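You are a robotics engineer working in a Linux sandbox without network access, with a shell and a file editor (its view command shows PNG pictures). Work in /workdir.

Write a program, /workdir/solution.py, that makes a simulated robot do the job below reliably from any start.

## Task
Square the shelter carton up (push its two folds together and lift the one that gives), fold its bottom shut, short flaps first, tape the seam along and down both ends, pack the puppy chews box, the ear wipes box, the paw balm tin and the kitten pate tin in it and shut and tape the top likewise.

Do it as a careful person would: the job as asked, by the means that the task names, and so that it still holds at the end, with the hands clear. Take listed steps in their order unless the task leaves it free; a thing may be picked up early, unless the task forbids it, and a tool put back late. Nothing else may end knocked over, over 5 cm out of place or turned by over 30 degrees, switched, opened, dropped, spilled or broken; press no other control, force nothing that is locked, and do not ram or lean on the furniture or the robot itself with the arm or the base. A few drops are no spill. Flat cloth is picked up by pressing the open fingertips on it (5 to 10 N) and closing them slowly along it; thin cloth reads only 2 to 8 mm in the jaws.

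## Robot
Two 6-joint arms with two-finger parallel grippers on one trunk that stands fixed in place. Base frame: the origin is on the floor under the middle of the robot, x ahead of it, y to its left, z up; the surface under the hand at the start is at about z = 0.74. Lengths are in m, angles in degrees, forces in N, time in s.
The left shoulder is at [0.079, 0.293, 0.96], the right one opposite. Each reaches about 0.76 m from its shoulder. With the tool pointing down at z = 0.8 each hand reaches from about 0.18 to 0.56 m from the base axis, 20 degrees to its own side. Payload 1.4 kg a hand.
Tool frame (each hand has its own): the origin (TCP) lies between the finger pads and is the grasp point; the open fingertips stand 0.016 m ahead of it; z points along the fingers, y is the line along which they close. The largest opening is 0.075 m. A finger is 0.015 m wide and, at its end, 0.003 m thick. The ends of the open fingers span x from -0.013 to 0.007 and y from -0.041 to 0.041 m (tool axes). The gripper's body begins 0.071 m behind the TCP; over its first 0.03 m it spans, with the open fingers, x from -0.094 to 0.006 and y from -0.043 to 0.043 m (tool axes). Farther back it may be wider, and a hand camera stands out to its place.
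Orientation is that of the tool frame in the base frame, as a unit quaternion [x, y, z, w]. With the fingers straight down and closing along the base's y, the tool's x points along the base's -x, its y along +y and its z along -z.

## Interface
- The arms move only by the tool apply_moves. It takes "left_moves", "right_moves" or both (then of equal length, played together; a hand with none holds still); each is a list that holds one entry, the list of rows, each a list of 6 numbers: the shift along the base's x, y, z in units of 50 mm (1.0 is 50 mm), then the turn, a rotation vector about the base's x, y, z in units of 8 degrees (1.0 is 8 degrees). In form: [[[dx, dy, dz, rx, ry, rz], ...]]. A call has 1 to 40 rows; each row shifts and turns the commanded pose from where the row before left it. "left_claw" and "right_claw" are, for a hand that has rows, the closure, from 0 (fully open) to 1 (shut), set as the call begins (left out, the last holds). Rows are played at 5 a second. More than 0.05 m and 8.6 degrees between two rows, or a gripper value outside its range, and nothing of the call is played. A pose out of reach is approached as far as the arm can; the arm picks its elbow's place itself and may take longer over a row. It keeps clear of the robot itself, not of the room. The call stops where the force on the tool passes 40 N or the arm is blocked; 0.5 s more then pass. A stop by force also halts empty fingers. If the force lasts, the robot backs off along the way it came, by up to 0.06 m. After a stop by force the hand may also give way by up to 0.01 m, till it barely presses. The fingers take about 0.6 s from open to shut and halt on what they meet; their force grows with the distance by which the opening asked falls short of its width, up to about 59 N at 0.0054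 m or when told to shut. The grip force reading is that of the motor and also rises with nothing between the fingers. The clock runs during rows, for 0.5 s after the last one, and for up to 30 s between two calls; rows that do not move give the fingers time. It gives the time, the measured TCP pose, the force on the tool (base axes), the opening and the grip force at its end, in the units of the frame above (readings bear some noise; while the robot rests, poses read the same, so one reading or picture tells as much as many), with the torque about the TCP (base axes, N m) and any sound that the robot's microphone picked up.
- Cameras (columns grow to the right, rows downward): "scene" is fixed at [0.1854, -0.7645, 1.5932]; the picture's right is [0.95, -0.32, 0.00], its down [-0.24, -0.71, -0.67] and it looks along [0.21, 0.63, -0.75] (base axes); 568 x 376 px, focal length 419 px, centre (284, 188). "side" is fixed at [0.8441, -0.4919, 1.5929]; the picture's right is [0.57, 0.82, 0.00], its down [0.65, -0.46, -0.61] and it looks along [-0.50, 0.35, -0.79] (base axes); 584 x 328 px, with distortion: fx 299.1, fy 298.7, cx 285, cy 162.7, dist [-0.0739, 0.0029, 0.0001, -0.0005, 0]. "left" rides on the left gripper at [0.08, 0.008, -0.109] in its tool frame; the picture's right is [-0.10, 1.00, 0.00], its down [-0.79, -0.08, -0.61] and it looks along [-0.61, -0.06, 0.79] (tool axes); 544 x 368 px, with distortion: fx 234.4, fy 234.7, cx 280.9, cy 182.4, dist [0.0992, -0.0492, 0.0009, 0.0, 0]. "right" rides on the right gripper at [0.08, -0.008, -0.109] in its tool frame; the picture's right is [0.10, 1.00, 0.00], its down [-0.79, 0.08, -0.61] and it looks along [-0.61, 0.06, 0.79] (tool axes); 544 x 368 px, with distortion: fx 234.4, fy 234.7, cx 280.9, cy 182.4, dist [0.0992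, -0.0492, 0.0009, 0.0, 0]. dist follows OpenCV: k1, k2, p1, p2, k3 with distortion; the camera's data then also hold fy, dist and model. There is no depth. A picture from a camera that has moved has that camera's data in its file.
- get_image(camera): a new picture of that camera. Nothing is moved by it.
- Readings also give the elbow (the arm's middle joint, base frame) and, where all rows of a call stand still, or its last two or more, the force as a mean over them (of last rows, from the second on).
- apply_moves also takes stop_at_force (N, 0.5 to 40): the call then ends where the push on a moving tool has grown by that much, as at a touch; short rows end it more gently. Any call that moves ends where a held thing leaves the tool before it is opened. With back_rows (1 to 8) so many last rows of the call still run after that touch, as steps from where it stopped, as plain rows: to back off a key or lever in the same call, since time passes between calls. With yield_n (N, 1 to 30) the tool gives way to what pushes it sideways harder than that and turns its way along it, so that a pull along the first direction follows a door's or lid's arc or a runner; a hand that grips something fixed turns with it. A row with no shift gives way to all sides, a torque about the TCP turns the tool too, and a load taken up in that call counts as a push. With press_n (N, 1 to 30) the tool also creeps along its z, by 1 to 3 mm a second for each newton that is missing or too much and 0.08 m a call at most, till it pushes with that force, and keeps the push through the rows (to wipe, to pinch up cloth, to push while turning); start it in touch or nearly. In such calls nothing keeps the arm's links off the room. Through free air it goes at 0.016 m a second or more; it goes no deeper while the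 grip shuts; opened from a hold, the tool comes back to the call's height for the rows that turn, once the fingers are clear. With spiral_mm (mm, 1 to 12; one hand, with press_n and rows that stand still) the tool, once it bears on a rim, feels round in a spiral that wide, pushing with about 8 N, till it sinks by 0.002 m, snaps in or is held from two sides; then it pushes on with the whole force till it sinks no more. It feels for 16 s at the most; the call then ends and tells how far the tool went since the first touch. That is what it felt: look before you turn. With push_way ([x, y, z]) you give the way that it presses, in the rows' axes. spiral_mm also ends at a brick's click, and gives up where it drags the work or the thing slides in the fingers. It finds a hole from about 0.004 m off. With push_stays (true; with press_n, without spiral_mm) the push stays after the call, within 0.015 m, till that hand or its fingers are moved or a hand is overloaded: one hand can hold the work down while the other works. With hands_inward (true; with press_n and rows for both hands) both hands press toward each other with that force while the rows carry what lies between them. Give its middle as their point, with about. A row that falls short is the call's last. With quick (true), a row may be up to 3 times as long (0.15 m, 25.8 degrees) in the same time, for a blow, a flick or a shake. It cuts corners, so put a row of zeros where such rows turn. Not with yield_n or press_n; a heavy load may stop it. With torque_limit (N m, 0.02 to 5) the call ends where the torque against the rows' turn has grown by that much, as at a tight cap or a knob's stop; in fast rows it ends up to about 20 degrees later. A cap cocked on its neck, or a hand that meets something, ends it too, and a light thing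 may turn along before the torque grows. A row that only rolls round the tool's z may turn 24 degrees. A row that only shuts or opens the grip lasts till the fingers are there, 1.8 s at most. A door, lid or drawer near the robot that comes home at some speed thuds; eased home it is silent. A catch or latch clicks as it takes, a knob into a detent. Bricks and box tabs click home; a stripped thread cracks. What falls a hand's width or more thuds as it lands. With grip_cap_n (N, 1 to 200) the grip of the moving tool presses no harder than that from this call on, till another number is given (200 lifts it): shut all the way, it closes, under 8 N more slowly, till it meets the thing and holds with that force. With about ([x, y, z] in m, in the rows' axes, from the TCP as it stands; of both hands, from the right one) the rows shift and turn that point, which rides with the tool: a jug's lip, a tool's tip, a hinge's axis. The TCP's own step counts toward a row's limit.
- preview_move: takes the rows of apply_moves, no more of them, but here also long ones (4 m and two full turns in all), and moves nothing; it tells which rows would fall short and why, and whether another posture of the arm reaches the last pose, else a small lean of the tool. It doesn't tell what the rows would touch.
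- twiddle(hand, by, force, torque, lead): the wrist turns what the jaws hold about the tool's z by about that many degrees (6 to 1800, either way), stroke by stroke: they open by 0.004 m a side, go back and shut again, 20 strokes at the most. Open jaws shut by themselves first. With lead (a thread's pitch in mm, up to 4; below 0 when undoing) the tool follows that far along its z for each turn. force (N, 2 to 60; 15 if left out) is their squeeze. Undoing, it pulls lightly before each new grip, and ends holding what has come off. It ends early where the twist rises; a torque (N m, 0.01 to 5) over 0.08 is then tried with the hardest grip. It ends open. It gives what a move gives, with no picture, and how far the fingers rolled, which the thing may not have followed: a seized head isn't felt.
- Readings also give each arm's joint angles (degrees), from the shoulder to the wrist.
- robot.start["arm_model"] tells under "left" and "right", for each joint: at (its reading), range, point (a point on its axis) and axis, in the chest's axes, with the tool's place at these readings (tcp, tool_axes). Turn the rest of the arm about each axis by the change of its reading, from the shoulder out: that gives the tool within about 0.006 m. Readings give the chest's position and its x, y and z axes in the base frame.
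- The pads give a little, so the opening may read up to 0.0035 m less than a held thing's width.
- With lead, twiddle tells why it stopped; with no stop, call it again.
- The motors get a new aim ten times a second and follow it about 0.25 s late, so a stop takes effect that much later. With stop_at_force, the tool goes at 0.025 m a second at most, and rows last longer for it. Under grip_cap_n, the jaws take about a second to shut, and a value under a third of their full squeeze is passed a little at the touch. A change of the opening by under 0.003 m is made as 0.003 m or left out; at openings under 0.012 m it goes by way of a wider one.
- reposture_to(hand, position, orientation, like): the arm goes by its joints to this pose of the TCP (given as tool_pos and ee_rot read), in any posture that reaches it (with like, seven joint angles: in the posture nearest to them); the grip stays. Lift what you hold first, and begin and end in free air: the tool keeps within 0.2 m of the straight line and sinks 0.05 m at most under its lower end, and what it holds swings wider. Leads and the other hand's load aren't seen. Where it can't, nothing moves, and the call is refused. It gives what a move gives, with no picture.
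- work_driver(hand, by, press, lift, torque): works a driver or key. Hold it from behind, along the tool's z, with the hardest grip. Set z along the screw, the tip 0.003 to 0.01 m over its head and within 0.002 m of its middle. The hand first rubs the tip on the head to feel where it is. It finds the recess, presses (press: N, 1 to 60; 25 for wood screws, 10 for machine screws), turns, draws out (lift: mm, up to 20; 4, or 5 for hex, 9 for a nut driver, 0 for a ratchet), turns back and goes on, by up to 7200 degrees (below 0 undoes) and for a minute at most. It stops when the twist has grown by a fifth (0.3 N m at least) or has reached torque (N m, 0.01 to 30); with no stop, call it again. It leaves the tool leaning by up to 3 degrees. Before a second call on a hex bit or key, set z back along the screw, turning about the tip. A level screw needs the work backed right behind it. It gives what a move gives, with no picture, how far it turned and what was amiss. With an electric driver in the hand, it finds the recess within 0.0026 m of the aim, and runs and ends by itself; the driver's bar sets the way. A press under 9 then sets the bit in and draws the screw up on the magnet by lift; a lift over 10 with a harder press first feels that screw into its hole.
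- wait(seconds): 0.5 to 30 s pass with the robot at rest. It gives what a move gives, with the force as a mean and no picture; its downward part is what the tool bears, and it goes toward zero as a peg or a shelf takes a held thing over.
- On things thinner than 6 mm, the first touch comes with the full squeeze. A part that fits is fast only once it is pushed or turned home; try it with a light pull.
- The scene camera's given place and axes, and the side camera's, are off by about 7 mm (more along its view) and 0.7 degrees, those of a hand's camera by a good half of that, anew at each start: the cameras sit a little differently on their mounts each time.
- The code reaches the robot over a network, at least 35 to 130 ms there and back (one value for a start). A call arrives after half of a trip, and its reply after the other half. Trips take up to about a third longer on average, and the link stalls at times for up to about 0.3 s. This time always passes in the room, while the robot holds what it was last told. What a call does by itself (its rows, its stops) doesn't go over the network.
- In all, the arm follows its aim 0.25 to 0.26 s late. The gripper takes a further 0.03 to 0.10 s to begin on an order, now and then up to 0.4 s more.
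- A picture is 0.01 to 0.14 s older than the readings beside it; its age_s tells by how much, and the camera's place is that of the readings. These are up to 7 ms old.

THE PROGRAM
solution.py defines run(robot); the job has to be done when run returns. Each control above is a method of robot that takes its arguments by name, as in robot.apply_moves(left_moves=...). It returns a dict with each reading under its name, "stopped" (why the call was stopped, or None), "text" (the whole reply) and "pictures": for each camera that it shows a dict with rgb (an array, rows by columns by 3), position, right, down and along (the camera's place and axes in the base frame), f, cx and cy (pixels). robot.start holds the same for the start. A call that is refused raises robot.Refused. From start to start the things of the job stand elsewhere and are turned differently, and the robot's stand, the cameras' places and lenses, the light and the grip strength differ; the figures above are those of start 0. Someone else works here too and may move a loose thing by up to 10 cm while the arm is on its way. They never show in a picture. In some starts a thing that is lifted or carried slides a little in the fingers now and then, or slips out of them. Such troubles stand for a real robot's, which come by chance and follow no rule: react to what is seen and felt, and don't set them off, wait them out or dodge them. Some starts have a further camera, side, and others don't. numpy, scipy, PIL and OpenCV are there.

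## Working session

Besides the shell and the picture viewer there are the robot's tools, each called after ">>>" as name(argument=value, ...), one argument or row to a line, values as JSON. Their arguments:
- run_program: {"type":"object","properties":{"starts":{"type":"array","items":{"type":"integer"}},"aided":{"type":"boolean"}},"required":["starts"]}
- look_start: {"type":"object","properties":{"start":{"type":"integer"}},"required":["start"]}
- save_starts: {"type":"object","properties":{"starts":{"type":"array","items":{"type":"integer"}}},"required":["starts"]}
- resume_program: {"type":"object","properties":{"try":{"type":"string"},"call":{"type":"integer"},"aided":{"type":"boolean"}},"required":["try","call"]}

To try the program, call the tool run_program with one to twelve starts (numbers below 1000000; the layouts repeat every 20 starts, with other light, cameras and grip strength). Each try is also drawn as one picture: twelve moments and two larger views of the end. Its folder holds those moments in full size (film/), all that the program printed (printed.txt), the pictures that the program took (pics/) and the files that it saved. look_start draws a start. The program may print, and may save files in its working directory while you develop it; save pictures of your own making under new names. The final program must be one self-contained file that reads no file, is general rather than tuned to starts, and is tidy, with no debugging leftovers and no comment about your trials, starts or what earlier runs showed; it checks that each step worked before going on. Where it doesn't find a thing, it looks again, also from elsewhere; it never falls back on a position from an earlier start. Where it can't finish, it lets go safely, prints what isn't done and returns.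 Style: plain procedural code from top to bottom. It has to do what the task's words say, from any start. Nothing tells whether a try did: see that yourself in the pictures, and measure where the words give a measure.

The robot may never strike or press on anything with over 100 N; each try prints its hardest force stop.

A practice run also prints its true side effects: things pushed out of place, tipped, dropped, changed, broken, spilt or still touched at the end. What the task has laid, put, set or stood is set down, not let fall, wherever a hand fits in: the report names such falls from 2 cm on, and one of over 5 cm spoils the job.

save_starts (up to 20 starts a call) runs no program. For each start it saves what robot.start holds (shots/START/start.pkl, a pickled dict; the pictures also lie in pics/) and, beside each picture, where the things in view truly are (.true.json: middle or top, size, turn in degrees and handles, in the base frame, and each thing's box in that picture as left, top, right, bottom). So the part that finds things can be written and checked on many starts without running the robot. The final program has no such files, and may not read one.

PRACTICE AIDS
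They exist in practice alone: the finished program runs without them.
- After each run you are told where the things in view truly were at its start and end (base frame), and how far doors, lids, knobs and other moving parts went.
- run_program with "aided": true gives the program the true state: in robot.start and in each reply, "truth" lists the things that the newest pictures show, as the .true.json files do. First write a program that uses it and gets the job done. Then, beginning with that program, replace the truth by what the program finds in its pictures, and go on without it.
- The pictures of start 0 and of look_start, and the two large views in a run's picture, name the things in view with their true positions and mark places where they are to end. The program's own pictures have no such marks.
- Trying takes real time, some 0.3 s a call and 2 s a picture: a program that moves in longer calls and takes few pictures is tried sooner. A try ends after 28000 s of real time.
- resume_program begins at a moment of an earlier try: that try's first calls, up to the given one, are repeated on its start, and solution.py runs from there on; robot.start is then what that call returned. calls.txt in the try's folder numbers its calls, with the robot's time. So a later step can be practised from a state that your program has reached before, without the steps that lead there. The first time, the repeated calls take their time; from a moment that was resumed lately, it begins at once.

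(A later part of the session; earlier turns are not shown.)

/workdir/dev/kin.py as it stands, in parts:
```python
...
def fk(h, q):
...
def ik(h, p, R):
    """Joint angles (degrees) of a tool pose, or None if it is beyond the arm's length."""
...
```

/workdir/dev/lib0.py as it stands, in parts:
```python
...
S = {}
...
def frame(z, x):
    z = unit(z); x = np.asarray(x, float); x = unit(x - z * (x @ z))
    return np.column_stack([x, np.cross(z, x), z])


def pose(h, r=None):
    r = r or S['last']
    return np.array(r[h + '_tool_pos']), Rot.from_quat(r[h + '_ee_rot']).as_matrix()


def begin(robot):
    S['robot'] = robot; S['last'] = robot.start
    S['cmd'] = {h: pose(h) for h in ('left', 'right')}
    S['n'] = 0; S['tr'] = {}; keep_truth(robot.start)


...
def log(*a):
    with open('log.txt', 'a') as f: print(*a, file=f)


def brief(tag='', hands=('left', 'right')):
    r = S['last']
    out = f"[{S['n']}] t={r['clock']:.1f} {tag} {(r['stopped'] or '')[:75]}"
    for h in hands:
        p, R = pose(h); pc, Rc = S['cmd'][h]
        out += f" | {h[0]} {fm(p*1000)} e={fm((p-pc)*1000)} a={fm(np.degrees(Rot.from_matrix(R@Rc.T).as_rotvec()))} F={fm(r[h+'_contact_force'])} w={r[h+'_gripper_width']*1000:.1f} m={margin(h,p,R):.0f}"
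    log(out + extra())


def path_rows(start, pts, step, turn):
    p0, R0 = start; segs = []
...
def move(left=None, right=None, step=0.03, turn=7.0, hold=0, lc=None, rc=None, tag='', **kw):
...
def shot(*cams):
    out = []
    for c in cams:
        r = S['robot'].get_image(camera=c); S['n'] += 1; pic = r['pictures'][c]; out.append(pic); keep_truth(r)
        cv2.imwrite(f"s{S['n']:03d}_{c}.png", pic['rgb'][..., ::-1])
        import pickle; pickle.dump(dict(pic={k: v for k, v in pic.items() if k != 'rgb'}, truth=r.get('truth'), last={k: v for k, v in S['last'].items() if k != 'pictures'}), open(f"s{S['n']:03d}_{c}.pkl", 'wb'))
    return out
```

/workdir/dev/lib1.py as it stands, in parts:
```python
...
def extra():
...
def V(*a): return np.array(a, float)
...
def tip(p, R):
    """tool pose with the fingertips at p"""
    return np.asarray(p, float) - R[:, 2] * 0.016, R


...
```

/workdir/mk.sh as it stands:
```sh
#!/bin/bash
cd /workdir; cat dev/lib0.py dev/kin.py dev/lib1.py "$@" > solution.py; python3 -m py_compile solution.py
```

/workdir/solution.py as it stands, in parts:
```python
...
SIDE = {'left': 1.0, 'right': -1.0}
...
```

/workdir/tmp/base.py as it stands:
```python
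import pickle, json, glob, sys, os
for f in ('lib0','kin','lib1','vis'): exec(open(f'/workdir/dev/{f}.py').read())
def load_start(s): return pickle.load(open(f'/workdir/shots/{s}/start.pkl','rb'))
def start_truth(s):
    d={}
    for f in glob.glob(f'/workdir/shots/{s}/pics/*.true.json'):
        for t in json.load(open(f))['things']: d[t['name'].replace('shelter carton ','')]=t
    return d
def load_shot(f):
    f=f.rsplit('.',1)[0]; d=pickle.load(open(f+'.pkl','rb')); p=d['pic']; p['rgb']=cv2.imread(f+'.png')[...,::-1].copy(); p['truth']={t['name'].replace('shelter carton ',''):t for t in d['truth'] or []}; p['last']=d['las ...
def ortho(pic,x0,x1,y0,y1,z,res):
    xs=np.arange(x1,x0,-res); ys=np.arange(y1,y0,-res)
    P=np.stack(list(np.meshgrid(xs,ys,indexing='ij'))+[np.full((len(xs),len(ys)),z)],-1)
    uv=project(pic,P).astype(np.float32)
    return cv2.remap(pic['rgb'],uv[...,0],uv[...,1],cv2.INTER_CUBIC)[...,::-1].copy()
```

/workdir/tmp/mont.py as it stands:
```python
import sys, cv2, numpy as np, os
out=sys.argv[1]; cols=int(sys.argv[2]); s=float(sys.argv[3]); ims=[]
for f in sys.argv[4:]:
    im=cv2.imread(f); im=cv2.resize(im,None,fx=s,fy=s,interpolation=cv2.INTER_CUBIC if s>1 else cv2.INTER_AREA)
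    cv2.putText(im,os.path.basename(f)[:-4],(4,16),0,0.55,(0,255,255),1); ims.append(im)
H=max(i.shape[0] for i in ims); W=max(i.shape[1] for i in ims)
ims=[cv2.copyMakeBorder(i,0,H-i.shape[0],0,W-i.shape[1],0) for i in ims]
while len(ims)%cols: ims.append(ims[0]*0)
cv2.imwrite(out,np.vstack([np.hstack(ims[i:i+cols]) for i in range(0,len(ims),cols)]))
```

```bash
cd /workdir; d=runs/005_start13; cat $d/log.txt; python3 tmp/mont.py tmp/a.png 3 1 $d/s00[23]_*.png $d/s009*.png $d/s01*.png
```

```text
[1] t=4.0 above  | l 395,-4,836 e=-1,1,1 a=0,0,0 F=-2,1,1 w=0.0 m=27 | r 423,-424,835 e=-2,-1,1 a=0,0,0 F=-1,1,0 w=0.0 m=10
    bw=178 lw=2 rw=2 | carton 405,-136,742 y-86 0 | pe gun 456,-536,769 y9 0
[4] t=8.8 l down stopped in row 3 (left hand): the force on the tool changed by as much as w | l 394,-8,757 e=0,0,0 a=0,0,0 F=2,-1,2 w=0.0 m=41
    bw=178 lw=2 rw=2 | carton 405,-136,742 y-86 0 | pe gun 456,-536,769 y9 0
[5] t=13.2 r down stopped in row 3 (right hand): the force on the tool changed by as much as  | r 423,-423,758 e=0,0,0 a=0,0,0 F=1,0,1 w=0.0 m=21
    bw=178 lw=2 rw=2 | carton 405,-136,742 y-86 0 | pe gun 456,-536,769 y9 0
z 0.0015742627986791158 0.0040504506154125375
[8] t=15.4 in  | l 397,-21,760 e=0,2,1 a=0,-1,0 F=0,1,-1 w=0.0 m=37 | r 424,-400,758 e=1,-3,-1 a=-1,0,0 F=1,-2,0 w=0.0 m=26
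    bw=178 lw=2 rw=2 | carton 405,-135,742 y-86 0 | pe gun 456,-536,769 y9 0
[11] t=17.3 th10  | l 397,-20,760 e=0,3,1 a=1,0,0 F=0,1,1 w=0.0 m=37 | r 425,-400,774 e=2,-4,-3 a=-1,-1,1 F=0,0,-1 w=0.0 m=19
    bw=178 lw=2 rw=2 | carton 405,-133,747 y-86 3 | pe gun 456,-536,769 y9 0
[12] t=18.8 th20  | l 397,-20,760 e=0,3,1 a=1,0,0 F=-2,2,1 w=0.0 m=37 | r 426,-397,797 e=3,-5,-4 a=-2,-1,1 F=-2,-1,0 w=0.0 m=12
    bw=178 lw=2 rw=2 | carton 405,-132,754 y-86 6 | pe gun 456,-536,769 y9 0
[15] t=21.3 th35  | l 391,-4,760 e=-6,18,1 a=5,1,0 F=0,5,2 w=0.0 m=34 | r 423,-377,811 e=2,-15,-11 a=-4,-2,2 F=2,-6,0 w=0.0 m=9
    bw=178 lw=2 rw=2 | carton 400,-115,758 y-85 8
```

View /workdir/tmp/a.png

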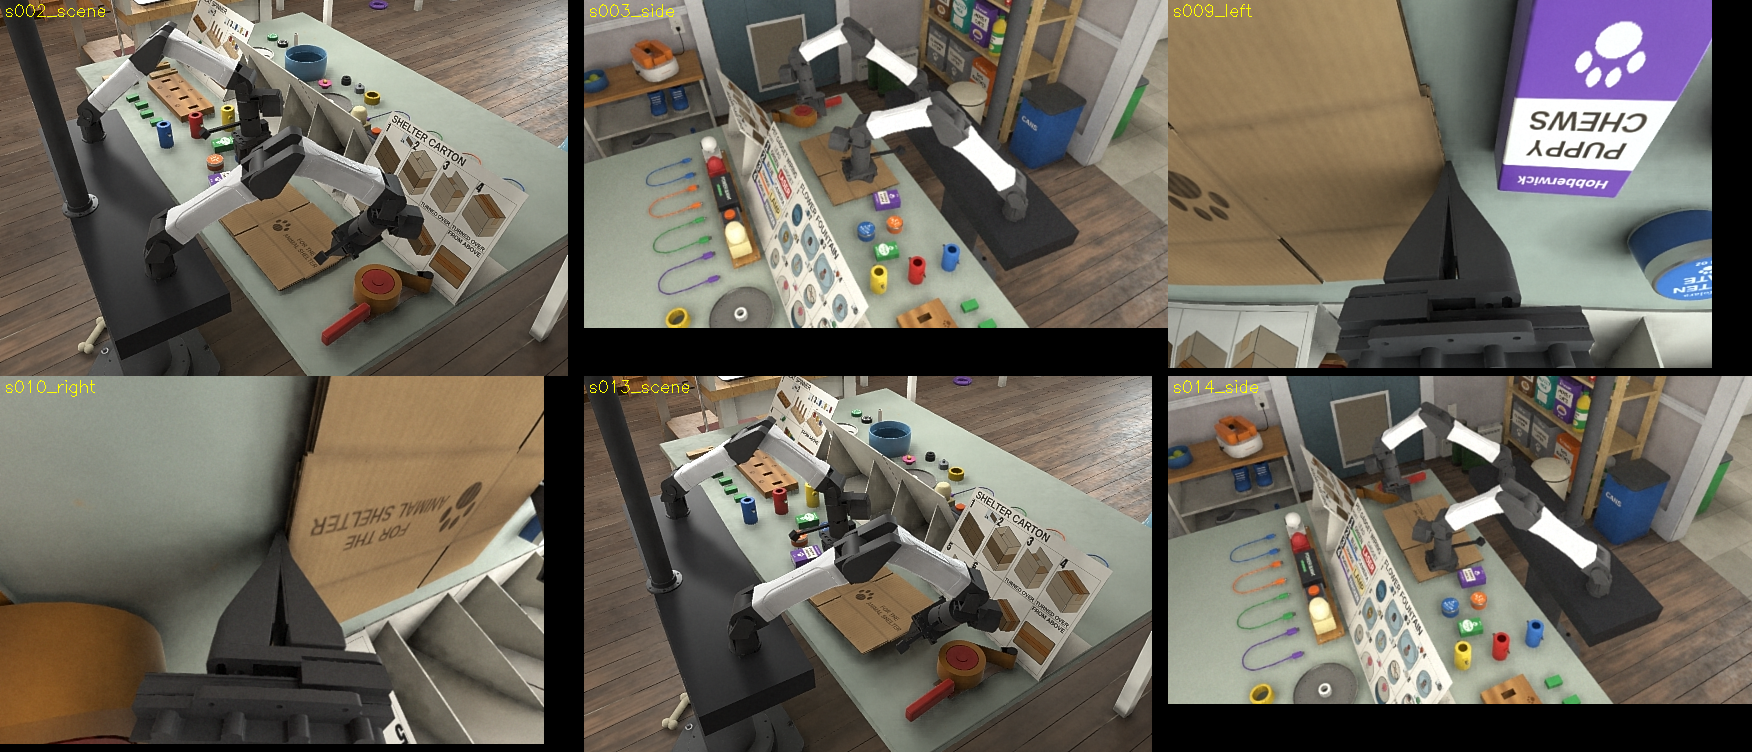

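```bash
cd /workdir; cat > dev/e4.py <<'E'

def run(robot):
    begin(robot)
    t = S['tr']['shelter carton']; C = V(*t['centre'][:2], 0.74); a = np.radians(t['yaw'])
    u = V(np.cos(a), np.sin(a), 0); v = np.cross(Z, u)
    T = lambda side, fwd: frame(-Z + u * np.tan(np.radians(side)) + v * np.tan(np.radians(fwd)), -v)
    L = C - 0.11 * u; H = C + 0.11 * u; F = C + 0.26 * u
    move(left=[tip(L - 0.015 * u + 0.08 * Z, T(10, 10))], right=[tip(F + 0.015 * u + 0.08 * Z, T(-10, 10))], lc=1, rc=1, tag='above')
    move(left=[tip(L - 0.015 * u - 0.01 * Z, T(10, 10))], stop_at_force=5, tag='l down')
    move(right=[tip(F + 0.015 * u - 0.01 * Z, T(-10, 10))], stop_at_force=5, tag='r down')
    shot('scene')
    zl = (pose('left')[0] + pose('left')[1][:, 2] * 0.016)[2] - 0.74; zr = (pose('right')[0] + pose('right')[1][:, 2] * 0.016)[2] - 0.74
    log('z', zl, zr)
    for d in np.arange(0, 0.1, 0.008):
        k = d * 280
        move(left=[tip(L + d * u + (zl + 0.000) * Z, T(10+k, 10))], right=[tip(F - d * u + (zr + 0.001) * Z, T(-10-k, 10))], step=0.004, tag=f'in{d:.3f}')
        if S['tr']['left wall']['now'] > 5 or S['last']['stopped']: break
    shot('left', 'right', 'scene')
E
./mk.sh dev/e4.py
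```

```text
(no output)
```

>>> run_program(
  starts=[13],
  aided=true,
)

```text
start 13: the program ran to its end; ended at 23 s after 15 calls; force stops 1, the hardest at 42 N; side effects: shelter carton back is still touched; picture: runs/006_start13/film.png
truly, at the start (base frame, m): shelter carton middle [0.405, -0.136, 0.742], turned -86.0 degrees; puppy chews box middle [0.353, 0.031, 0.757], turned -100.0 degrees; shelter carton inside top [0.361, -0.139, 0.818], turned -86.0 degrees; ear wipes box middle [0.434, 0.219, 0.753], turned -98.0 degrees; paw balm tin middle [0.369, 0.136, 0.755], turned 14.0 degrees; kitten pate tin middle [0.464, 0.13, 0.757], turned -68.0 degrees; shelter carton left bottom flap middle [0.318, -0.107, 0.748], turned to 0.0 degrees (shut 90.0, open 0.0); shelter carton front bottom flap middle [0.317, -0.142, 0.742], turned to 0.0 degrees (shut 90.0, open 0.0); shelter carton left wall middle [0.403, -0.101, 0.748], turned to 2.0 degrees (shut 90.0, open 0.0); keeper cap middle [0.291, 0.468, 0.749], turned -93.0 degrees; treat tube middle [0.278, 0.326, 0.781], turned -83.0 degrees; shelter carton back bottom flap middle [0.327, -0.292, 0.751], turned to 0.0 degrees (shut 90.0, open 0.0); shelter carton left top flap middle [0.487, -0.095, 0.748], turned to 0.0 degrees (shut 90.0, open 0.0); shelter carton front top flap middle [0.494, -0.13, 0.742], turned to 0.0 degrees (shut 90.0, open 0.0); treat tube middle [0.388, 0.329, 0.781], turned -80.0 degrees; shelter carton back wall middle [0.415, -0.286, 0.751], turned to 178.0 degrees (shut 90.0, open 0.0)
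truly, at the end (base frame, m): shelter carton middle [0.405, -0.142, 0.742], turned -85.0 degrees; puppy chews box middle [0.352, 0.033, 0.757], turned -98.0 degrees; shelter carton inside top [0.361, -0.146, 0.819], turned -85.0 degrees; ear wipes box middle [0.434, 0.219, 0.753], turned -98.0 degrees; paw balm tin middle [0.369, 0.136, 0.755], turned 14.0 degrees; kitten pate tin middle [0.464, 0.13, 0.757], turned -68.0 degrees; shelter carton right wall middle [0.42, -0.327, 0.744], turned to 2.0 degrees (shut 90.0, open 0.0); shelter carton left wall middle [0.402, -0.107, 0.748], turned to 2.0 degrees (shut 90.0, open 0.0); shelter carton back wall middle [0.417, -0.291, 0.751], turned to 178.0 degrees (shut 90.0, open 0.0); shelter carton right bottom flap middle [0.335, -0.333, 0.744], turned to -0.0 degrees (shut 90.0, open 0.0); shelter carton left bottom flap middle [0.318, -0.114, 0.748], turned to 0.0 degrees (shut 90.0, open 0.0); shelter carton left top flap middle [0.487, -0.1, 0.748], turned to 0.0 degrees (shut 90.0, open 0.0); red tape gun middle [0.456, -0.536, 0.769], turned 9.0 degrees; shelter carton back bottom flap middle [0.329, -0.298, 0.751], turned to 0.0 degrees (shut 90.0, open 0.0); shelter carton back top flap middle [0.506, -0.284, 0.751], turned to 0.0 degrees (shut 90.0, open 0.0); shelter carton front bottom flap middle [0.317, -0.149, 0.742], turned to -0.0 degrees (shut 90.0, open 0.0)
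truly, parts that move: shelter carton left bottom flap turns from 90 (shut) to 0 (open) degrees: 0 at the start, 0 to 0 on the way, 0 at the end; shelter carton front bottom flap turns from 90 (shut) to 0 (open) degrees: 0 at the start, 0 to 0 on the way, -0 at the end; shelter carton left wall turns from 90 (shut) to 0 (open) degrees: 2 at the start, 2 to 2 on the way, 2 at the end; shelter carton back bottom flap turns from 90 (shut) to 0 (open) degrees: 0 at the start, 0 to 0 on the way, 0 at the end; shelter carton left top flap turns from 90 (shut) to 0 (open) degrees: 0 at the start, 0 to 0 on the way, 0 at the end; shelter carton front top flap turns from 90 (shut) to 0 (open) degrees: 0 at the start, 0 to 0 on the way, 0 at the end; shelter carton back wall turns from 90 (shut) to 0 (open) degrees: 178 at the start, 178 to 178 on the way, 178 at the end; shelter carton right wall turns from 90 (shut) to 0 (open) degrees: 2 at the start, 2 to 2 on the way, 2 at the end
```

```bash
cd /workdir; d=runs/006_start13; cat $d/log.txt; python3 tmp/mont.py tmp/a.png 3 1 $d/s01*.png
```

```text
[1] t=4.0 above  | l 392,-8,836 e=-1,1,1 a=0,0,0 F=-2,1,1 w=0.0 m=46 | r 420,-414,835 e=-2,-1,0 a=0,0,0 F=2,-1,-1 w=0.0 m=41
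    bw=178 lw=2 rw=2 | carton 405,-136,742 y-86 0 | pe gun 456,-536,769 y9 0
[2] t=8.4 l down stopped in row 3 (left hand): the force on the tool changed by as much as w | l 394,-13,757 e=0,0,0 a=0,0,0 F=1,0,2 w=0.0 m=60
    bw=178 lw=2 rw=2 | carton 405,-136,742 y-86 0 | pe gun 456,-536,769 y9 0
[3] t=12.7 r down stopped in row 3 (right hand): the force on the tool changed by as much as  | r 419,-414,757 e=0,0,0 a=0,0,0 F=0,-1,3 w=0.0 m=55
    bw=178 lw=2 rw=2 | carton 405,-136,742 y-86 0 | pe gun 456,-536,769 y9 0
z 0.0015421902800963894 0.0014633666180590144
[5] t=14.3 in0.000  | l 394,-24,758 e=0,0,1 a=0,0,0 F=-1,2,0 w=0.0 m=57 | r 421,-401,757 e=0,-3,-1 a=-1,0,0 F=1,-1,1 w=0.0 m=56
    bw=178 lw=2 | carton 405,-137,742 y-86 0 | pe gun 456,-536,769 y9 0
[6] t=15.4 in0.008  | l 394,-24,757 e=-1,7,0 a=2,1,0 F=1,3,3 w=0.0 m=57 | r 423,-399,757 e=3,-8,0 a=-2,0,0 F=0,-3,0 w=0.0 m=56
    bw=178 lw=2 | carton 405,-138,742 y-86 0 | pe gun 456,-536,769 y9 0
[7] t=16.5 in0.016  | l 394,-25,757 e=-2,13,0 a=4,1,0 F=0,7,10 w=0.0 m=58 | r 423,-398,756 e=3,-14,-1 a=-4,0,0 F=-1,-5,1 w=0.0 m=55
    bw=178 lw=2 | carton 405,-138,742 y-86 0 | pe gun 456,-536,769 y9 0
[8] t=17.5 in0.024  | l 393,-26,756 e=-3,20,0 a=5,1,0 F=0,9,11 w=0.0 m=59 | r 423,-397,756 e=4,-21,-2 a=-6,0,0 F=-1,-7,7 w=0.0 m=55
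    bw=178 lw=2 | carton 405,-138,742 y-86 0 | pe gun 456,-536,769 y9 0
[9] t=18.6 in0.032  | l 393,-26,756 e=-4,27,-1 a=7,1,0 F=-2,12,17 w=0.0 m=59 | r 423,-396,756 e=5,-28,-2 a=-8,-1,1 F=-1,-10,11 w=0.0 m=54
    bw=178 lw=2 | carton 405,-138,742 y-86 0 | pe gun 456,-536,769 y9 0
[10] t=19.7 in0.040  | l 392,-27,755 e=-5,34,-1 a=9,1,0 F=0,15,23 w=0.0 m=60 | r 423,-396,755 e=5,-34,-2 a=-9,0,1 F=-2,-12,13 w=0.0 m=54
    bw=178 lw=2 | carton 405,-137,742 y-86 0 | pe gun 456,-536,769 y9 0
[11] t=20.8 in0.048  | l 392,-27,755 e=-6,41,-1 a=10,1,0 F=0,18,29 w=0.0 m=60 | r 423,-395,755 e=5,-41,-2 a=-11,-1,1 F=-3,-14,16 w=0.0 m=53
    bw=178 lw=2 | carton 405,-137,742 y-86 0 | pe gun 456,-536,769 y9 0
[12] t=22.0 in0.056 stopped in row 2 (left hand): the force on the tool passed its limit at 42  | l 391,-20,757 e=0,0,0 a=0,0,0 F=1,3,10 w=0.3 m=59 | r 424,-403,756 e=0,0,0 a=0,0,0 F=0,-3,6 w=0.0 m=53
    !! stops so far: 1, the hardest at 42 N
    bw=178 lw=2 | carton 405,-142,742 y-85 0 | pe gun 456,-536,769 y9 0
```

View /workdir/tmp/a.png

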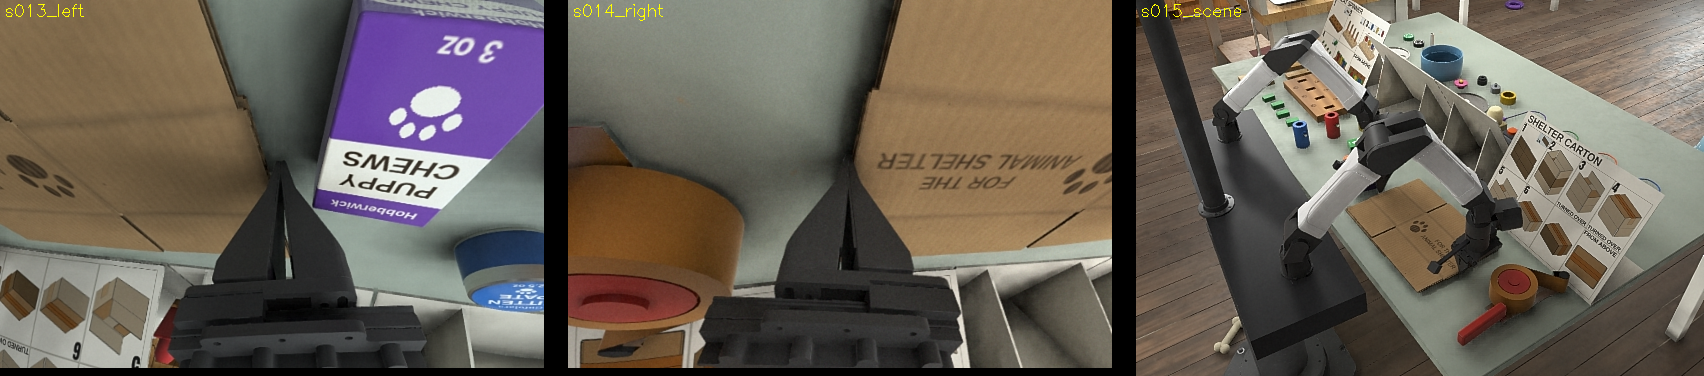

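```bash
cd /workdir; python3 - <<'E'
s=open('dev/lib0.py').read()
s=s.replace("""    log(out + extra())
""","""    log(out + extra())
    import pickle
    with open('trace.pkl', 'ab') as f: pickle.dump(dict(n=S['n'], tag=tag, cmd=dict(S['cmd']), r={k: v for k, v in r.items() if k not in ('pictures', 'text')}), f)
""")
open('dev/lib0.py','w').write(s)
s=open('dev/kin.py').read()
s+='''

STIFF = np.array([80.0, 80, 80, 10, 10, 10])


def jacobian(h, q):
    p0, R0, _ = fk(h, q); J = np.zeros((6, 6))
    for i in range(6):
        p, R, _ = fk(h, q + np.eye(6)[i] * 0.01)
        J[:, i] = np.r_[p - p0, Rot.from_matrix(R @ R0.T).as_rotvec()] / np.radians(0.01)
    return J


def loaded(h, p, R, force, at=None):
    """The pose to command so that the soft arm stands at (p, R) while it exerts force at the point at."""
    q = ik(h, p, R); force = np.asarray(force, float)
    lever = R[:, 2] * 0.016 if at is None else at - p
    tau = jacobian(h, q).T @ np.r_[force, np.cross(lever, force)]
    return fk(h, q + np.degrees(tau / STIFF))[:2]
'''
open('dev/kin.py','w').write(s)
E
cat >> tmp/base.py <<'E'
def trace(d):
    out=[]
    with open(d+'/trace.pkl','rb') as f:
        while True:
            try: out.append(pickle.load(f))
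            except EOFError: return out
E
cat > dev/e4.py <<'E'

def run(robot):
    begin(robot)
    t = S['tr']['shelter carton']; C = V(*t['centre'][:2], 0.74); a = np.radians(t['yaw'])
    u = V(np.cos(a), np.sin(a), 0); v = np.cross(Z, u)
    T = lambda side, fwd: frame(-Z + u * np.tan(np.radians(side)) + v * np.tan(np.radians(fwd)), -v)
    L = C - 0.11 * u; H = C + 0.11 * u; F = C + 0.26 * u
    move(left=[tip(L - 0.015 * u + 0.08 * Z, T(10, 10))], right=[tip(F + 0.015 * u + 0.08 * Z, T(-10, 10))], lc=1, rc=1, tag='above')
    move(left=[tip(L - 0.015 * u + 0.002 * Z, T(10, 10))], right=[tip(F + 0.015 * u + 0.002 * Z, T(-10, 10))], step=0.015, tag='down')
    shot('scene')
    pl = tip(L - 0.003 * u + 0.001 * Z, T(12, 10))
    for f, z in [(2, 0), (6, 0), (12, 0), (12, 0.005), (12, 0.01), (12, 0.02), (18, 0.02), (24, 0.02), (30, 0.02)]:
        pr = tip(F + 0.003 * u + (0.002 + z) * Z, T(-12, 10))
        move(left=[loaded('left', *pl, f * u - 1 * Z)], right=[loaded('right', *pr, -f * u)], step=0.004, tag=f'in {f} {z}')
        if S['tr']['left wall']['now'] > 5 or S['last']['stopped']: break
    shot('left', 'right', 'scene')
E
./mk.sh dev/e4.py
```

```text
(no output)
```

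>>> run_program(
  starts=[13],
  aided=true,
)

```text
start 13: the program ran to its end; ended at 21 s after 13 calls; force stops 0; side effects: shelter carton back is still touched; picture: runs/007_start13/film.png
truly, at the start (base frame, m): shelter carton middle [0.405, -0.136, 0.742], turned -86.0 degrees; puppy chews box middle [0.353, 0.031, 0.757], turned -100.0 degrees; shelter carton inside top [0.361, -0.139, 0.818], turned -86.0 degrees; ear wipes box middle [0.434, 0.219, 0.753], turned -98.0 degrees; paw balm tin middle [0.369, 0.136, 0.755], turned 14.0 degrees; kitten pate tin middle [0.464, 0.13, 0.757], turned -68.0 degrees; shelter carton left bottom flap middle [0.318, -0.107, 0.748], turned to 0.0 degrees (shut 90.0, open 0.0); shelter carton front bottom flap middle [0.317, -0.142, 0.742], turned to 0.0 degrees (shut 90.0, open 0.0); shelter carton left wall middle [0.403, -0.101, 0.748], turned to 2.0 degrees (shut 90.0, open 0.0); keeper cap middle [0.291, 0.468, 0.749], turned -93.0 degrees; treat tube middle [0.278, 0.326, 0.781], turned -83.0 degrees; shelter carton back bottom flap middle [0.327, -0.292, 0.751], turned to 0.0 degrees (shut 90.0, open 0.0); shelter carton left top flap middle [0.487, -0.095, 0.748], turned to 0.0 degrees (shut 90.0, open 0.0); shelter carton front top flap middle [0.494, -0.13, 0.742], turned to 0.0 degrees (shut 90.0, open 0.0); treat tube middle [0.388, 0.329, 0.781], turned -80.0 degrees; shelter carton back wall middle [0.415, -0.286, 0.751], turned to 178.0 degrees (shut 90.0, open 0.0)
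truly, at the end (base frame, m): shelter carton middle [0.396, -0.128, 0.742], turned -83.0 degrees; puppy chews box middle [0.352, 0.035, 0.757], turned -97.0 degrees; shelter carton inside top [0.352, -0.133, 0.818], turned -83.0 degrees; ear wipes box middle [0.434, 0.219, 0.753], turned -98.0 degrees; paw balm tin middle [0.369, 0.136, 0.755], turned 14.0 degrees; kitten pate tin middle [0.464, 0.13, 0.757], turned -68.0 degrees; shelter carton left wall middle [0.392, -0.093, 0.748], turned to 2.0 degrees (shut 90.0, open 0.0); shelter carton right wall middle [0.418, -0.312, 0.744], turned to 2.0 degrees (shut 90.0, open 0.0); shelter carton left bottom flap middle [0.307, -0.103, 0.748], turned to 0.0 degrees (shut 90.0, open 0.0); shelter carton right bottom flap middle [0.334, -0.322, 0.744], turned to -0.0 degrees (shut 90.0, open 0.0); shelter carton back wall middle [0.414, -0.277, 0.751], turned to 178.0 degrees (shut 90.0, open 0.0); shelter carton left top flap middle [0.476, -0.083, 0.748], turned to 0.1 degrees (shut 90.0, open 0.0); shelter carton front bottom flap middle [0.308, -0.139, 0.742], turned to 0.1 degrees (shut 90.0, open 0.0); shelter carton back bottom flap middle [0.326, -0.288, 0.751], turned to 0.1 degrees (shut 90.0, open 0.0); shelter carton front top flap middle [0.484, -0.117, 0.742], turned to 0.0 degrees (shut 90.0, open 0.0); shelter carton back top flap middle [0.502, -0.266, 0.751], turned to 0.0 degrees (shut 90.0, open 0.0)
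truly, parts that move: shelter carton left bottom flap turns from 90 (shut) to 0 (open) degrees: 0 at the start, 0 to 0 on the way, 0 at the end; shelter carton front bottom flap turns from 90 (shut) to 0 (open) degrees: 0 at the start, 0 to 0.1 on the way, 0.1 at the end; shelter carton left wall turns from 90 (shut) to 0 (open) degrees: 2 at the start, 2 to 2 on the way, 2 at the end; shelter carton back bottom flap turns from 90 (shut) to 0 (open) degrees: 0 at the start, 0 to 0.1 on the way, 0.1 at the end; shelter carton left top flap turns from 90 (shut) to 0 (open) degrees: 0 at the start, 0 to 0.1 on the way, 0.1 at the end; shelter carton front top flap turns from 90 (shut) to 0 (open) degrees: 0 at the start, 0 to 0 on the way, 0 at the end; shelter carton back wall turns from 90 (shut) to 0 (open) degrees: 178 at the start, 178 to 178 on the way, 178 at the end; shelter carton right wall turns from 90 (shut) to 0 (open) degrees: 2 at the start, 2 to 2 on the way, 2 at the end
```

```bash
cd /workdir; d=runs/007_start13; cat $d/log.txt; python3 tmp/mont.py tmp/a.png 3 1 $d/s01*.png; cat > tmp/t.py <<'E'
exec(open('/workdir/tmp/base.py').read())
for e in trace('runs/007_start13')[1:]:
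    for h in ('left','right'):
        r=e['r']; q=np.delete(r[h+'_joint angles'],2); qc=ik(h,*e['cmd'][h])
        tau=-jacobian(h,q).T@np.r_[r[h+'_contact_force'],r[h+'_ft_torque']]
        print(e['tag'],h[0],(qc-q).round(1),tau.round(2))
E
python3 tmp/t.py
```

```text
[1] t=4.1 above  | l 392,-7,837 e=-1,1,1 a=0,0,0 F=-1,0,1 w=0.0 m=46 | r 420,-414,836 e=-2,0,0 a=0,0,0 F=0,0,-1 w=0.0 m=41
    bw=178 lw=2 rw=2 | carton 405,-136,742 y-86 0 | pe gun 456,-536,769 y9 0
[2] t=5.9 down  | l 395,-11,761 e=2,-2,3 a=-1,0,0 F=1,0,0 w=0.0 m=60 | r 421,-413,758 e=0,1,1 a=0,0,0 F=0,0,0 w=0.0 m=55
    bw=178 lw=2 rw=2 | carton 405,-136,742 y-86 0 | pe gun 456,-536,769 y9 0
[4] t=8.0 in 2 0  | l 393,-23,758 e=-2,8,-1 a=2,1,0 F=0,2,1 w=0.0 m=60 | r 418,-398,757 e=2,-7,-1 a=-2,0,0 F=0,-4,4 w=0.0 m=54
    bw=178 lw=2 | carton 405,-136,742 y-86 0 | pe gun 456,-536,769 y9 0
[5] t=10.4 in 6 0  | l 392,-25,760 e=-10,32,-11 a=8,2,0 F=2,7,-2 w=0.0 m=60 | r 417,-395,756 e=9,-26,-3 a=-7,-2,1 F=0,-10,7 w=0.0 m=54
    bw=178 lw=2 | carton 405,-136,742 y-86 0 | pe gun 456,-536,769 y9 0
[6] t=13.5 in 12 0  | l 388,-29,766 e=-20,67,-29 a=17,5,1 F=-2,19,-2 w=0.0 m=58 | r 414,-391,755 e=19,-53,-9 a=-15,-5,2 F=1,-20,14 w=0.0 m=54
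    bw=178 lw=2 | carton 402,-136,746 y-85 1 | pe gun 456,-536,769 y9 0
[7] t=14.5 in 12 0.005  | l 388,-29,766 e=-20,67,-29 a=17,5,1 F=-3,19,-1 w=0.0 m=58 | r 416,-391,756 e=21,-54,-12 a=-15,-5,2 F=2,-20,7 w=0.0 m=54
    bw=178 lw=2 | carton 402,-136,746 y-85 1 | pe gun 456,-536,769 y9 0
[8] t=15.6 in 12 0.01  | l 387,-28,766 e=-21,68,-29 a=18,5,1 F=-2,20,-1 w=0.0 m=58 | r 417,-391,758 e=22,-53,-16 a=-15,-5,2 F=2,-19,-2 w=0.0 m=54
    bw=178 lw=2 | carton 402,-135,746 y-85 1 | pe gun 456,-536,769 y9 0
[9] t=16.9 in 12 0.02  | l 387,-28,766 e=-21,68,-29 a=18,5,1 F=-2,19,0 w=0.0 m=58 | r 419,-391,769 e=23,-53,-15 a=-15,-6,3 F=1,-18,0 w=0.0 m=52
    bw=178 lw=2 | carton 402,-135,749 y-85 1 | pe gun 456,-536,769 y9 0
[10] t=20.4 in 18 0.02 stopped in row 12 (left hand): the arm was blocked (hand on something outsi | l 373,-16,765 e=0,0,0 a=0,0,0 F=1,0,-1 w=0.0 m=53 | r 425,-395,766 e=0,0,0 a=0,0,0 F=0,0,0 w=0.0 m=54
    !! stops so far: 1
    bw=178 lw=2 | carton 397,-134,742 y-83 0 | pe gun 456,-536,769 y9 0
down l [ 0.1  0.3  0.1  0.3  0.5 -0.2] [ 0.25  0.29  0.47  0.29 -0.1  -0.06]
down r [-0.2  0.3 -0.3  0.2 -0.1 -0.1] [ 0.01  0.18  0.21  0.09 -0.02 -0.01]
in 2 0 l [ 0.2  0.1  0.  -2.  -0.9  0.4] [ 0.65  0.21 -0.11 -0.19 -0.24  0.05]
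in 2 0 r [-0.   0.2 -0.   0.9 -1.9  0.5] [ 1.16  1.57  1.21  0.24 -0.47  0.17]
in 6 0 l [ 0.6 -0.1 -0.1 -6.7 -4.3  2. ] [ 3.09 -1.69 -1.66 -0.81 -1.28  0.28]
in 6 0 r [ 0.6  0.7 -0.2  3.5 -5.9  1.7] [ 3.57  3.01  2.51  0.67 -1.54  0.36]
in 12 0 l [  1.   -0.4  -0.4 -14.5  -9.2   4.1] [ 5.53 -3.52 -5.69 -3.54 -2.2   0.7 ]
in 12 0 r [  1.2   0.8   0.4   6.6 -12.5   3.4] [ 7.16  6.3   5.13  1.24 -2.93  0.59]
in 12 0.005 l [  1.   -0.4  -0.4 -14.6  -9.2   4.1] [ 5.49 -3.42 -5.81 -3.69 -2.19  0.72]
in 12 0.005 r [  1.1   0.5   0.3   7.6 -12.7   3.4] [ 7.19  4.17  4.41  1.71 -2.99  0.63]
in 12 0.01 l [  1.   -0.4  -0.4 -14.7  -9.2   4.1] [ 6.3  -3.45 -5.8  -3.67 -2.4   0.79]
in 12 0.01 r [  1.   -0.    0.1   8.5 -12.8   3.4] [ 6.83  1.11  3.04  2.07 -3.    0.71]
in 12 0.02 l [  1.   -0.4  -0.4 -14.7  -9.2   4.1] [ 5.84 -2.89 -5.39 -3.54 -2.23  0.75]
in 12 0.02 r [  0.9   0.2  -0.    8.5 -12.8   3.6] [ 6.4   1.47  2.8   1.77 -2.94  0.71]
in 18 0.02 l [-0.  -0.  -0.1  0.1  0.  -0. ] [ 0.1  -0.2   0.02  0.07 -0.11  0.03]
in 18 0.02 r [-0.  -0.1  0.1  0.  -0.   0.1] [-0.21 -0.12 -0.    0.07  0.04  0.03]
```

View /workdir/tmp/a.png

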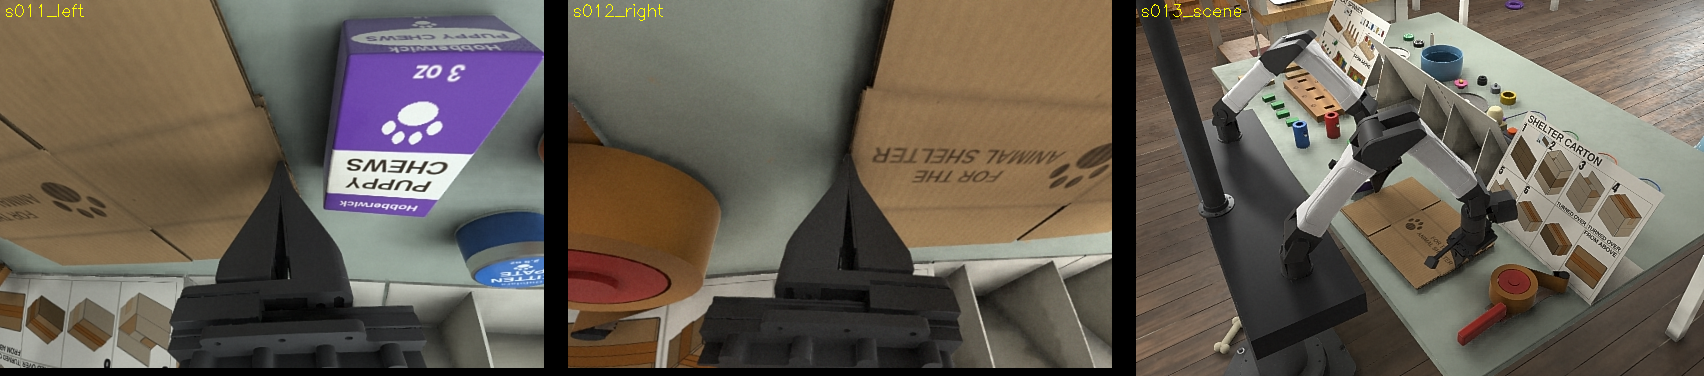

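```bash
cd /workdir; sed -i 's/^STIFF = .*/STIFF = np.array([330.0, 330, 400, 13.7, 13.5, 11])/' dev/kin.py
cat > dev/e4.py <<'E'

def run(robot):
    begin(robot)
    t = S['tr']['shelter carton']; C = V(*t['centre'][:2], 0.74); a = np.radians(t['yaw'])
    u = V(np.cos(a), np.sin(a), 0); v = np.cross(Z, u)
    T = lambda side, fwd, x: frame(-Z + u * np.tan(np.radians(side)) + v * np.tan(np.radians(fwd)), x)
    L = C - 0.11 * u; H = C + 0.11 * u; F = C + 0.26 * u
    Rl = T(-2, 0, u); Rr = T(-8, 0, -u)
    move(left=[tip(L - 0.015 * u + 0.08 * Z, Rl)], right=[tip(F + 0.02 * u + 0.08 * Z, Rr)], lc=0.4, rc=0.4, tag='above')
    move(left=[tip(L - 0.013 * u + 0.002 * Z, Rl)], right=[tip(F + 0.02 * u + 0.002 * Z, Rr)], step=0.015, tag='down')
    shot('scene', 'left', 'right')
    pl = tip(L - 0.007 * u + 0.001 * Z, Rl)
    for f, z in [(2, 0), (5, 0), (5, 0.008), (10, 0.008), (14, 0.008), (18, 0.008), (22, 0.008), (25, 0.008), (28, 0.008)]:
        pr = tip(F + 0.007 * u + (0.002 + z) * Z, Rr)
        move(left=[loaded('left', *pl, f * u - 2 * Z)], right=[loaded('right', *pr, -f * u)], step=0.004, tag=f'in {f} {z}')
        if S['tr']['left wall']['now'] > 5 or S['last']['stopped']: break
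    shot('left', 'right', 'scene')
E
./mk.sh dev/e4.py
```

```text
(no output)
```

>>> run_program(
  starts=[13],
  aided=true,
)

```text
start 13: the program crashed; ended at 0 s after 0 calls; force stops 0; side effects: none; picture: runs/008_start13/film.png
truly, at the start (base frame, m): shelter carton middle [0.405, -0.136, 0.742], turned -86.0 degrees; puppy chews box middle [0.353, 0.031, 0.757], turned -100.0 degrees; shelter carton inside top [0.361, -0.139, 0.818], turned -86.0 degrees; ear wipes box middle [0.434, 0.219, 0.753], turned -98.0 degrees; paw balm tin middle [0.369, 0.136, 0.755], turned 14.0 degrees; kitten pate tin middle [0.464, 0.13, 0.757], turned -68.0 degrees; shelter carton left bottom flap middle [0.318, -0.107, 0.748], turned to 0.0 degrees (shut 90.0, open 0.0); shelter carton front bottom flap middle [0.317, -0.142, 0.742], turned to 0.0 degrees (shut 90.0, open 0.0); shelter carton left wall middle [0.403, -0.101, 0.748], turned to 2.0 degrees (shut 90.0, open 0.0); keeper cap middle [0.291, 0.468, 0.749], turned -93.0 degrees; treat tube middle [0.278, 0.326, 0.781], turned -83.0 degrees; shelter carton back bottom flap middle [0.327, -0.292, 0.751], turned to 0.0 degrees (shut 90.0, open 0.0); shelter carton left top flap middle [0.487, -0.095, 0.748], turned to 0.0 degrees (shut 90.0, open 0.0); shelter carton front top flap middle [0.494, -0.13, 0.742], turned to 0.0 degrees (shut 90.0, open 0.0); treat tube middle [0.388, 0.329, 0.781], turned -80.0 degrees; shelter carton back wall middle [0.415, -0.286, 0.751], turned to 178.0 degrees (shut 90.0, open 0.0)
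truly, at the end (base frame, m): shelter carton middle [0.405, -0.136, 0.742], turned -86.0 degrees; puppy chews box middle [0.353, 0.031, 0.757], turned -100.0 degrees; shelter carton inside top [0.361, -0.139, 0.818], turned -86.0 degrees; ear wipes box middle [0.434, 0.219, 0.753], turned -98.0 degrees; paw balm tin middle [0.369, 0.136, 0.755], turned 14.0 degrees; kitten pate tin middle [0.464, 0.13, 0.757], turned -68.0 degrees; shelter carton left bottom flap middle [0.318, -0.107, 0.748], turned to 0.0 degrees (shut 90.0, open 0.0); shelter carton front bottom flap middle [0.317, -0.142, 0.742], turned to 0.0 degrees (shut 90.0, open 0.0); shelter carton left wall middle [0.403, -0.101, 0.748], turned to 2.0 degrees (shut 90.0, open 0.0); keeper cap middle [0.291, 0.468, 0.749], turned -93.0 degrees; treat tube middle [0.278, 0.326, 0.781], turned -83.0 degrees; shelter carton back bottom flap middle [0.327, -0.292, 0.751], turned to 0.0 degrees (shut 90.0, open 0.0); shelter carton left top flap middle [0.487, -0.095, 0.748], turned to 0.0 degrees (shut 90.0, open 0.0); shelter carton front top flap middle [0.494, -0.13, 0.742], turned to 0.0 degrees (shut 90.0, open 0.0); treat tube middle [0.388, 0.329, 0.781], turned -80.0 degrees; shelter carton back wall middle [0.415, -0.286, 0.751], turned to 178.0 degrees (shut 90.0, open 0.0)
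truly, parts that move: shelter carton left bottom flap turns from 90 (shut) to 0 (open) degrees: 0 at the start, 0 to 0 on the way, 0 at the end; shelter carton front bottom flap turns from 90 (shut) to 0 (open) degrees: 0 at the start, 0 to 0 on the way, 0 at the end; shelter carton left wall turns from 90 (shut) to 0 (open) degrees: 2 at the start, 2 to 2 on the way, 2 at the end; shelter carton back bottom flap turns from 90 (shut) to 0 (open) degrees: 0 at the start, 0 to 0 on the way, 0 at the end; shelter carton left top flap turns from 90 (shut) to 0 (open) degrees: 0 at the start, 0 to 0 on the way, 0 at the end; shelter carton front top flap turns from 90 (shut) to 0 (open) degrees: 0 at the start, 0 to 0 on the way, 0 at the end; shelter carton back wall turns from 90 (shut) to 0 (open) degrees: 178 at the start, 178 to 178 on the way, 178 at the end
Traceback (most recent call last):
  File "solution.py", line 207, in run
    move(left=[tip(L - 0.015 * u + 0.08 * Z, Rl)], right=[tip(F + 0.02 * u + 0.08 * Z, Rr)], lc=0.4, rc=0.4, tag='above')
    ~~~~^^^^^^^^^^^^^^^^^^^^^^^^^^^^^^^^^^^^^^^^^^^^^^^^^^^^^^^^^^^^^^^^^^^^^^^^^^^^^^^^^^^^^^^^^^^^^^^^^^^^^^^^^^^^^^^^^
  File "solution.py", line 77, in move
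    if margin(h, p, R) < 0.5: raise RuntimeError(f'{tag} {h} unreachable {p} {ik(h,p,R)}')
                              ^^^^^^^^^^^^^^^^^^^^^^^^^^^^^^^^^^^^^^^^^^^^^^^^^^^^^^^^^^^^
RuntimeError: above left unreachable [0.3887 0.0153 0.8456] [ 36.7337  36.2656  87.3313  57.6133  91.517  125.2329]
```

```bash
cd /workdir; cat > tmp/dry.py <<'E'
"""kinematic dry run of solution.py: python3 tmp/dry.py START  |  python3 tmp/dry.py runs/xxx CALL"""
import sys, os, pickle, runpy, tempfile, copy
exec(open('/workdir/tmp/base.py').read())
class Mock:
    class Refused(Exception): pass
    def __init__(s, start):
        s.start=start; s.r=dict(start); s.r['pictures']={}; s.c={h:pose(h,start) for h in SIDE}
    def apply_moves(s, **k):
        for h in SIDE:
            if h+'_moves' in k:
                p,R=s.c[h]; rows=k[h+'_moves'][0]; assert 1<=len(rows)<=40
                for row in rows:
                    assert np.linalg.norm(row[:3])<=1.0001 and np.linalg.norm(row[3:])<=1.07, row
                    p=p+np.array(row[:3])*.05; R=Rot.from_rotvec(np.radians(row[3:])*8).as_matrix()@R
                s.c[h]=p,R; s.r[h+'_tool_pos']=list(p); s.r[h+'_ee_rot']=list(Rot.from_matrix(R).as_quat())
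        s.r['clock']+=0.5+0.2*len(rows); return dict(s.r)
    def get_image(s,camera): return dict(pictures={camera:s.start['pictures'][camera]},truth=s.r.get('truth'))
    def wait(s,seconds): return dict(s.r)
    def preview_move(s,**k): return dict(text='')
if sys.argv[1].isdigit():
    st=load_start(int(sys.argv[1])); st['truth']=list(start_truth(int(sys.argv[1])).values())
else:
    d=sys.argv[1].rstrip('/'); st=load_start(int(d.split('start')[1].split('_')[0])%20); tr={}
    es=[e for e in trace(d) if e['n']<=int(sys.argv[2])]
    for e in es:
        for t in e['r'].get('truth') or []: tr[t['name']]=t
    st.update(es[-1]['r']); st['truth']=list(tr.values())
os.chdir(tempfile.mkdtemp())
g=runpy.run_path('/workdir/solution.py'); g['run'](Mock(st))
import re
L=open('log.txt').read(); print('dry ok; min margin', min(map(float,re.findall(r' m=(-?\d+)',L))))
if '-v' in sys.argv: print('\n'.join(l for l in L.split('\n') if l[:1]!=' '))
E
sed -i 's/Rl = T(-2, 0, u)/Rl = T(14, 0, -v)/; s/lc=0.4/lc=1/; s/pl = tip(L - 0.007/pl = tip(L - 0.003/' dev/e4.py; ./mk.sh dev/e4.py; python3 tmp/dry.py 13
```

```text
dry ok; min margin 30.0
```

>>> run_program(
  starts=[13],
  aided=true,
)

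```text
start 13: the program ran to its end; ended at 21 s after 17 calls; force stops 0; side effects: none; picture: runs/009_start13/film.png
truly, at the start (base frame, m): shelter carton middle [0.405, -0.136, 0.742], turned -86.0 degrees; puppy chews box middle [0.353, 0.031, 0.757], turned -100.0 degrees; shelter carton inside top [0.361, -0.139, 0.818], turned -86.0 degrees; ear wipes box middle [0.434, 0.219, 0.753], turned -98.0 degrees; paw balm tin middle [0.369, 0.136, 0.755], turned 14.0 degrees; kitten pate tin middle [0.464, 0.13, 0.757], turned -68.0 degrees; shelter carton left bottom flap middle [0.318, -0.107, 0.748], turned to 0.0 degrees (shut 90.0, open 0.0); shelter carton front bottom flap middle [0.317, -0.142, 0.742], turned to 0.0 degrees (shut 90.0, open 0.0); shelter carton left wall middle [0.403, -0.101, 0.748], turned to 2.0 degrees (shut 90.0, open 0.0); keeper cap middle [0.291, 0.468, 0.749], turned -93.0 degrees; treat tube middle [0.278, 0.326, 0.781], turned -83.0 degrees; shelter carton back bottom flap middle [0.327, -0.292, 0.751], turned to 0.0 degrees (shut 90.0, open 0.0); shelter carton left top flap middle [0.487, -0.095, 0.748], turned to 0.0 degrees (shut 90.0, open 0.0); shelter carton front top flap middle [0.494, -0.13, 0.742], turned to 0.0 degrees (shut 90.0, open 0.0); treat tube middle [0.388, 0.329, 0.781], turned -80.0 degrees; shelter carton back wall middle [0.415, -0.286, 0.751], turned to 178.0 degrees (shut 90.0, open 0.0)
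truly, at the end (base frame, m): shelter carton middle [0.402, -0.163, 0.742], turned -92.0 degrees; puppy chews box middle [0.351, 0.031, 0.757], turned -101.0 degrees; shelter carton inside top [0.357, -0.161, 0.818], turned -92.0 degrees; ear wipes box middle [0.434, 0.219, 0.753], turned -98.0 degrees; paw balm tin middle [0.369, 0.136, 0.755], turned 14.0 degrees; kitten pate tin middle [0.464, 0.13, 0.757], turned -68.0 degrees; shelter carton back wall middle [0.395, -0.313, 0.751], turned to 178.0 degrees (shut 90.0, open 0.0); shelter carton right wall middle [0.394, -0.348, 0.744], turned to 2.0 degrees (shut 90.0, open 0.0); shelter carton left wall middle [0.403, -0.128, 0.748], turned to 2.0 degrees (shut 90.0, open 0.0); shelter carton left top flap middle [0.488, -0.131, 0.748], turned to 0.0 degrees (shut 90.0, open 0.0); shelter carton back top flap middle [0.484, -0.316, 0.751], turned to 0.0 degrees (shut 90.0, open 0.0); shelter carton right bottom flap middle [0.309, -0.344, 0.744], turned to -0.0 degrees (shut 90.0, open 0.0); shelter carton back bottom flap middle [0.307, -0.309, 0.751], turned to 0.0 degrees (shut 90.0, open 0.0); shelter carton front top flap middle [0.49, -0.166, 0.742], turned to 0.0 degrees (shut 90.0, open 0.0); shelter carton left bottom flap middle [0.318, -0.124, 0.748], turned to 0.0 degrees (shut 90.0, open 0.0); shelter carton front bottom flap middle [0.313, -0.159, 0.742], turned to 0.0 degrees (shut 90.0, open 0.0)
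truly, parts that move: shelter carton left bottom flap turns from 90 (shut) to 0 (open) degrees: 0 at the start, 0 to 0 on the way, 0 at the end; shelter carton front bottom flap turns from 90 (shut) to 0 (open) degrees: 0 at the start, 0 to 0 on the way, 0 at the end; shelter carton left wall turns from 90 (shut) to 0 (open) degrees: 2 at the start, 2 to 2 on the way, 2 at the end; shelter carton back bottom flap turns from 90 (shut) to 0 (open) degrees: 0 at the start, 0 to 0 on the way, 0 at the end; shelter carton left top flap turns from 90 (shut) to 0 (open) degrees: 0 at the start, 0 to 0 on the way, 0 at the end; shelter carton front top flap turns from 90 (shut) to 0 (open) degrees: 0 at the start, 0 to 0 on the way, 0 at the end; shelter carton back wall turns from 90 (shut) to 0 (open) degrees: 178 at the start, 178 to 178 on the way, 178 at the end; shelter carton right wall turns from 90 (shut) to 0 (open) degrees: 2 at the start, 2 to 2 on the way, 2 at the end
```

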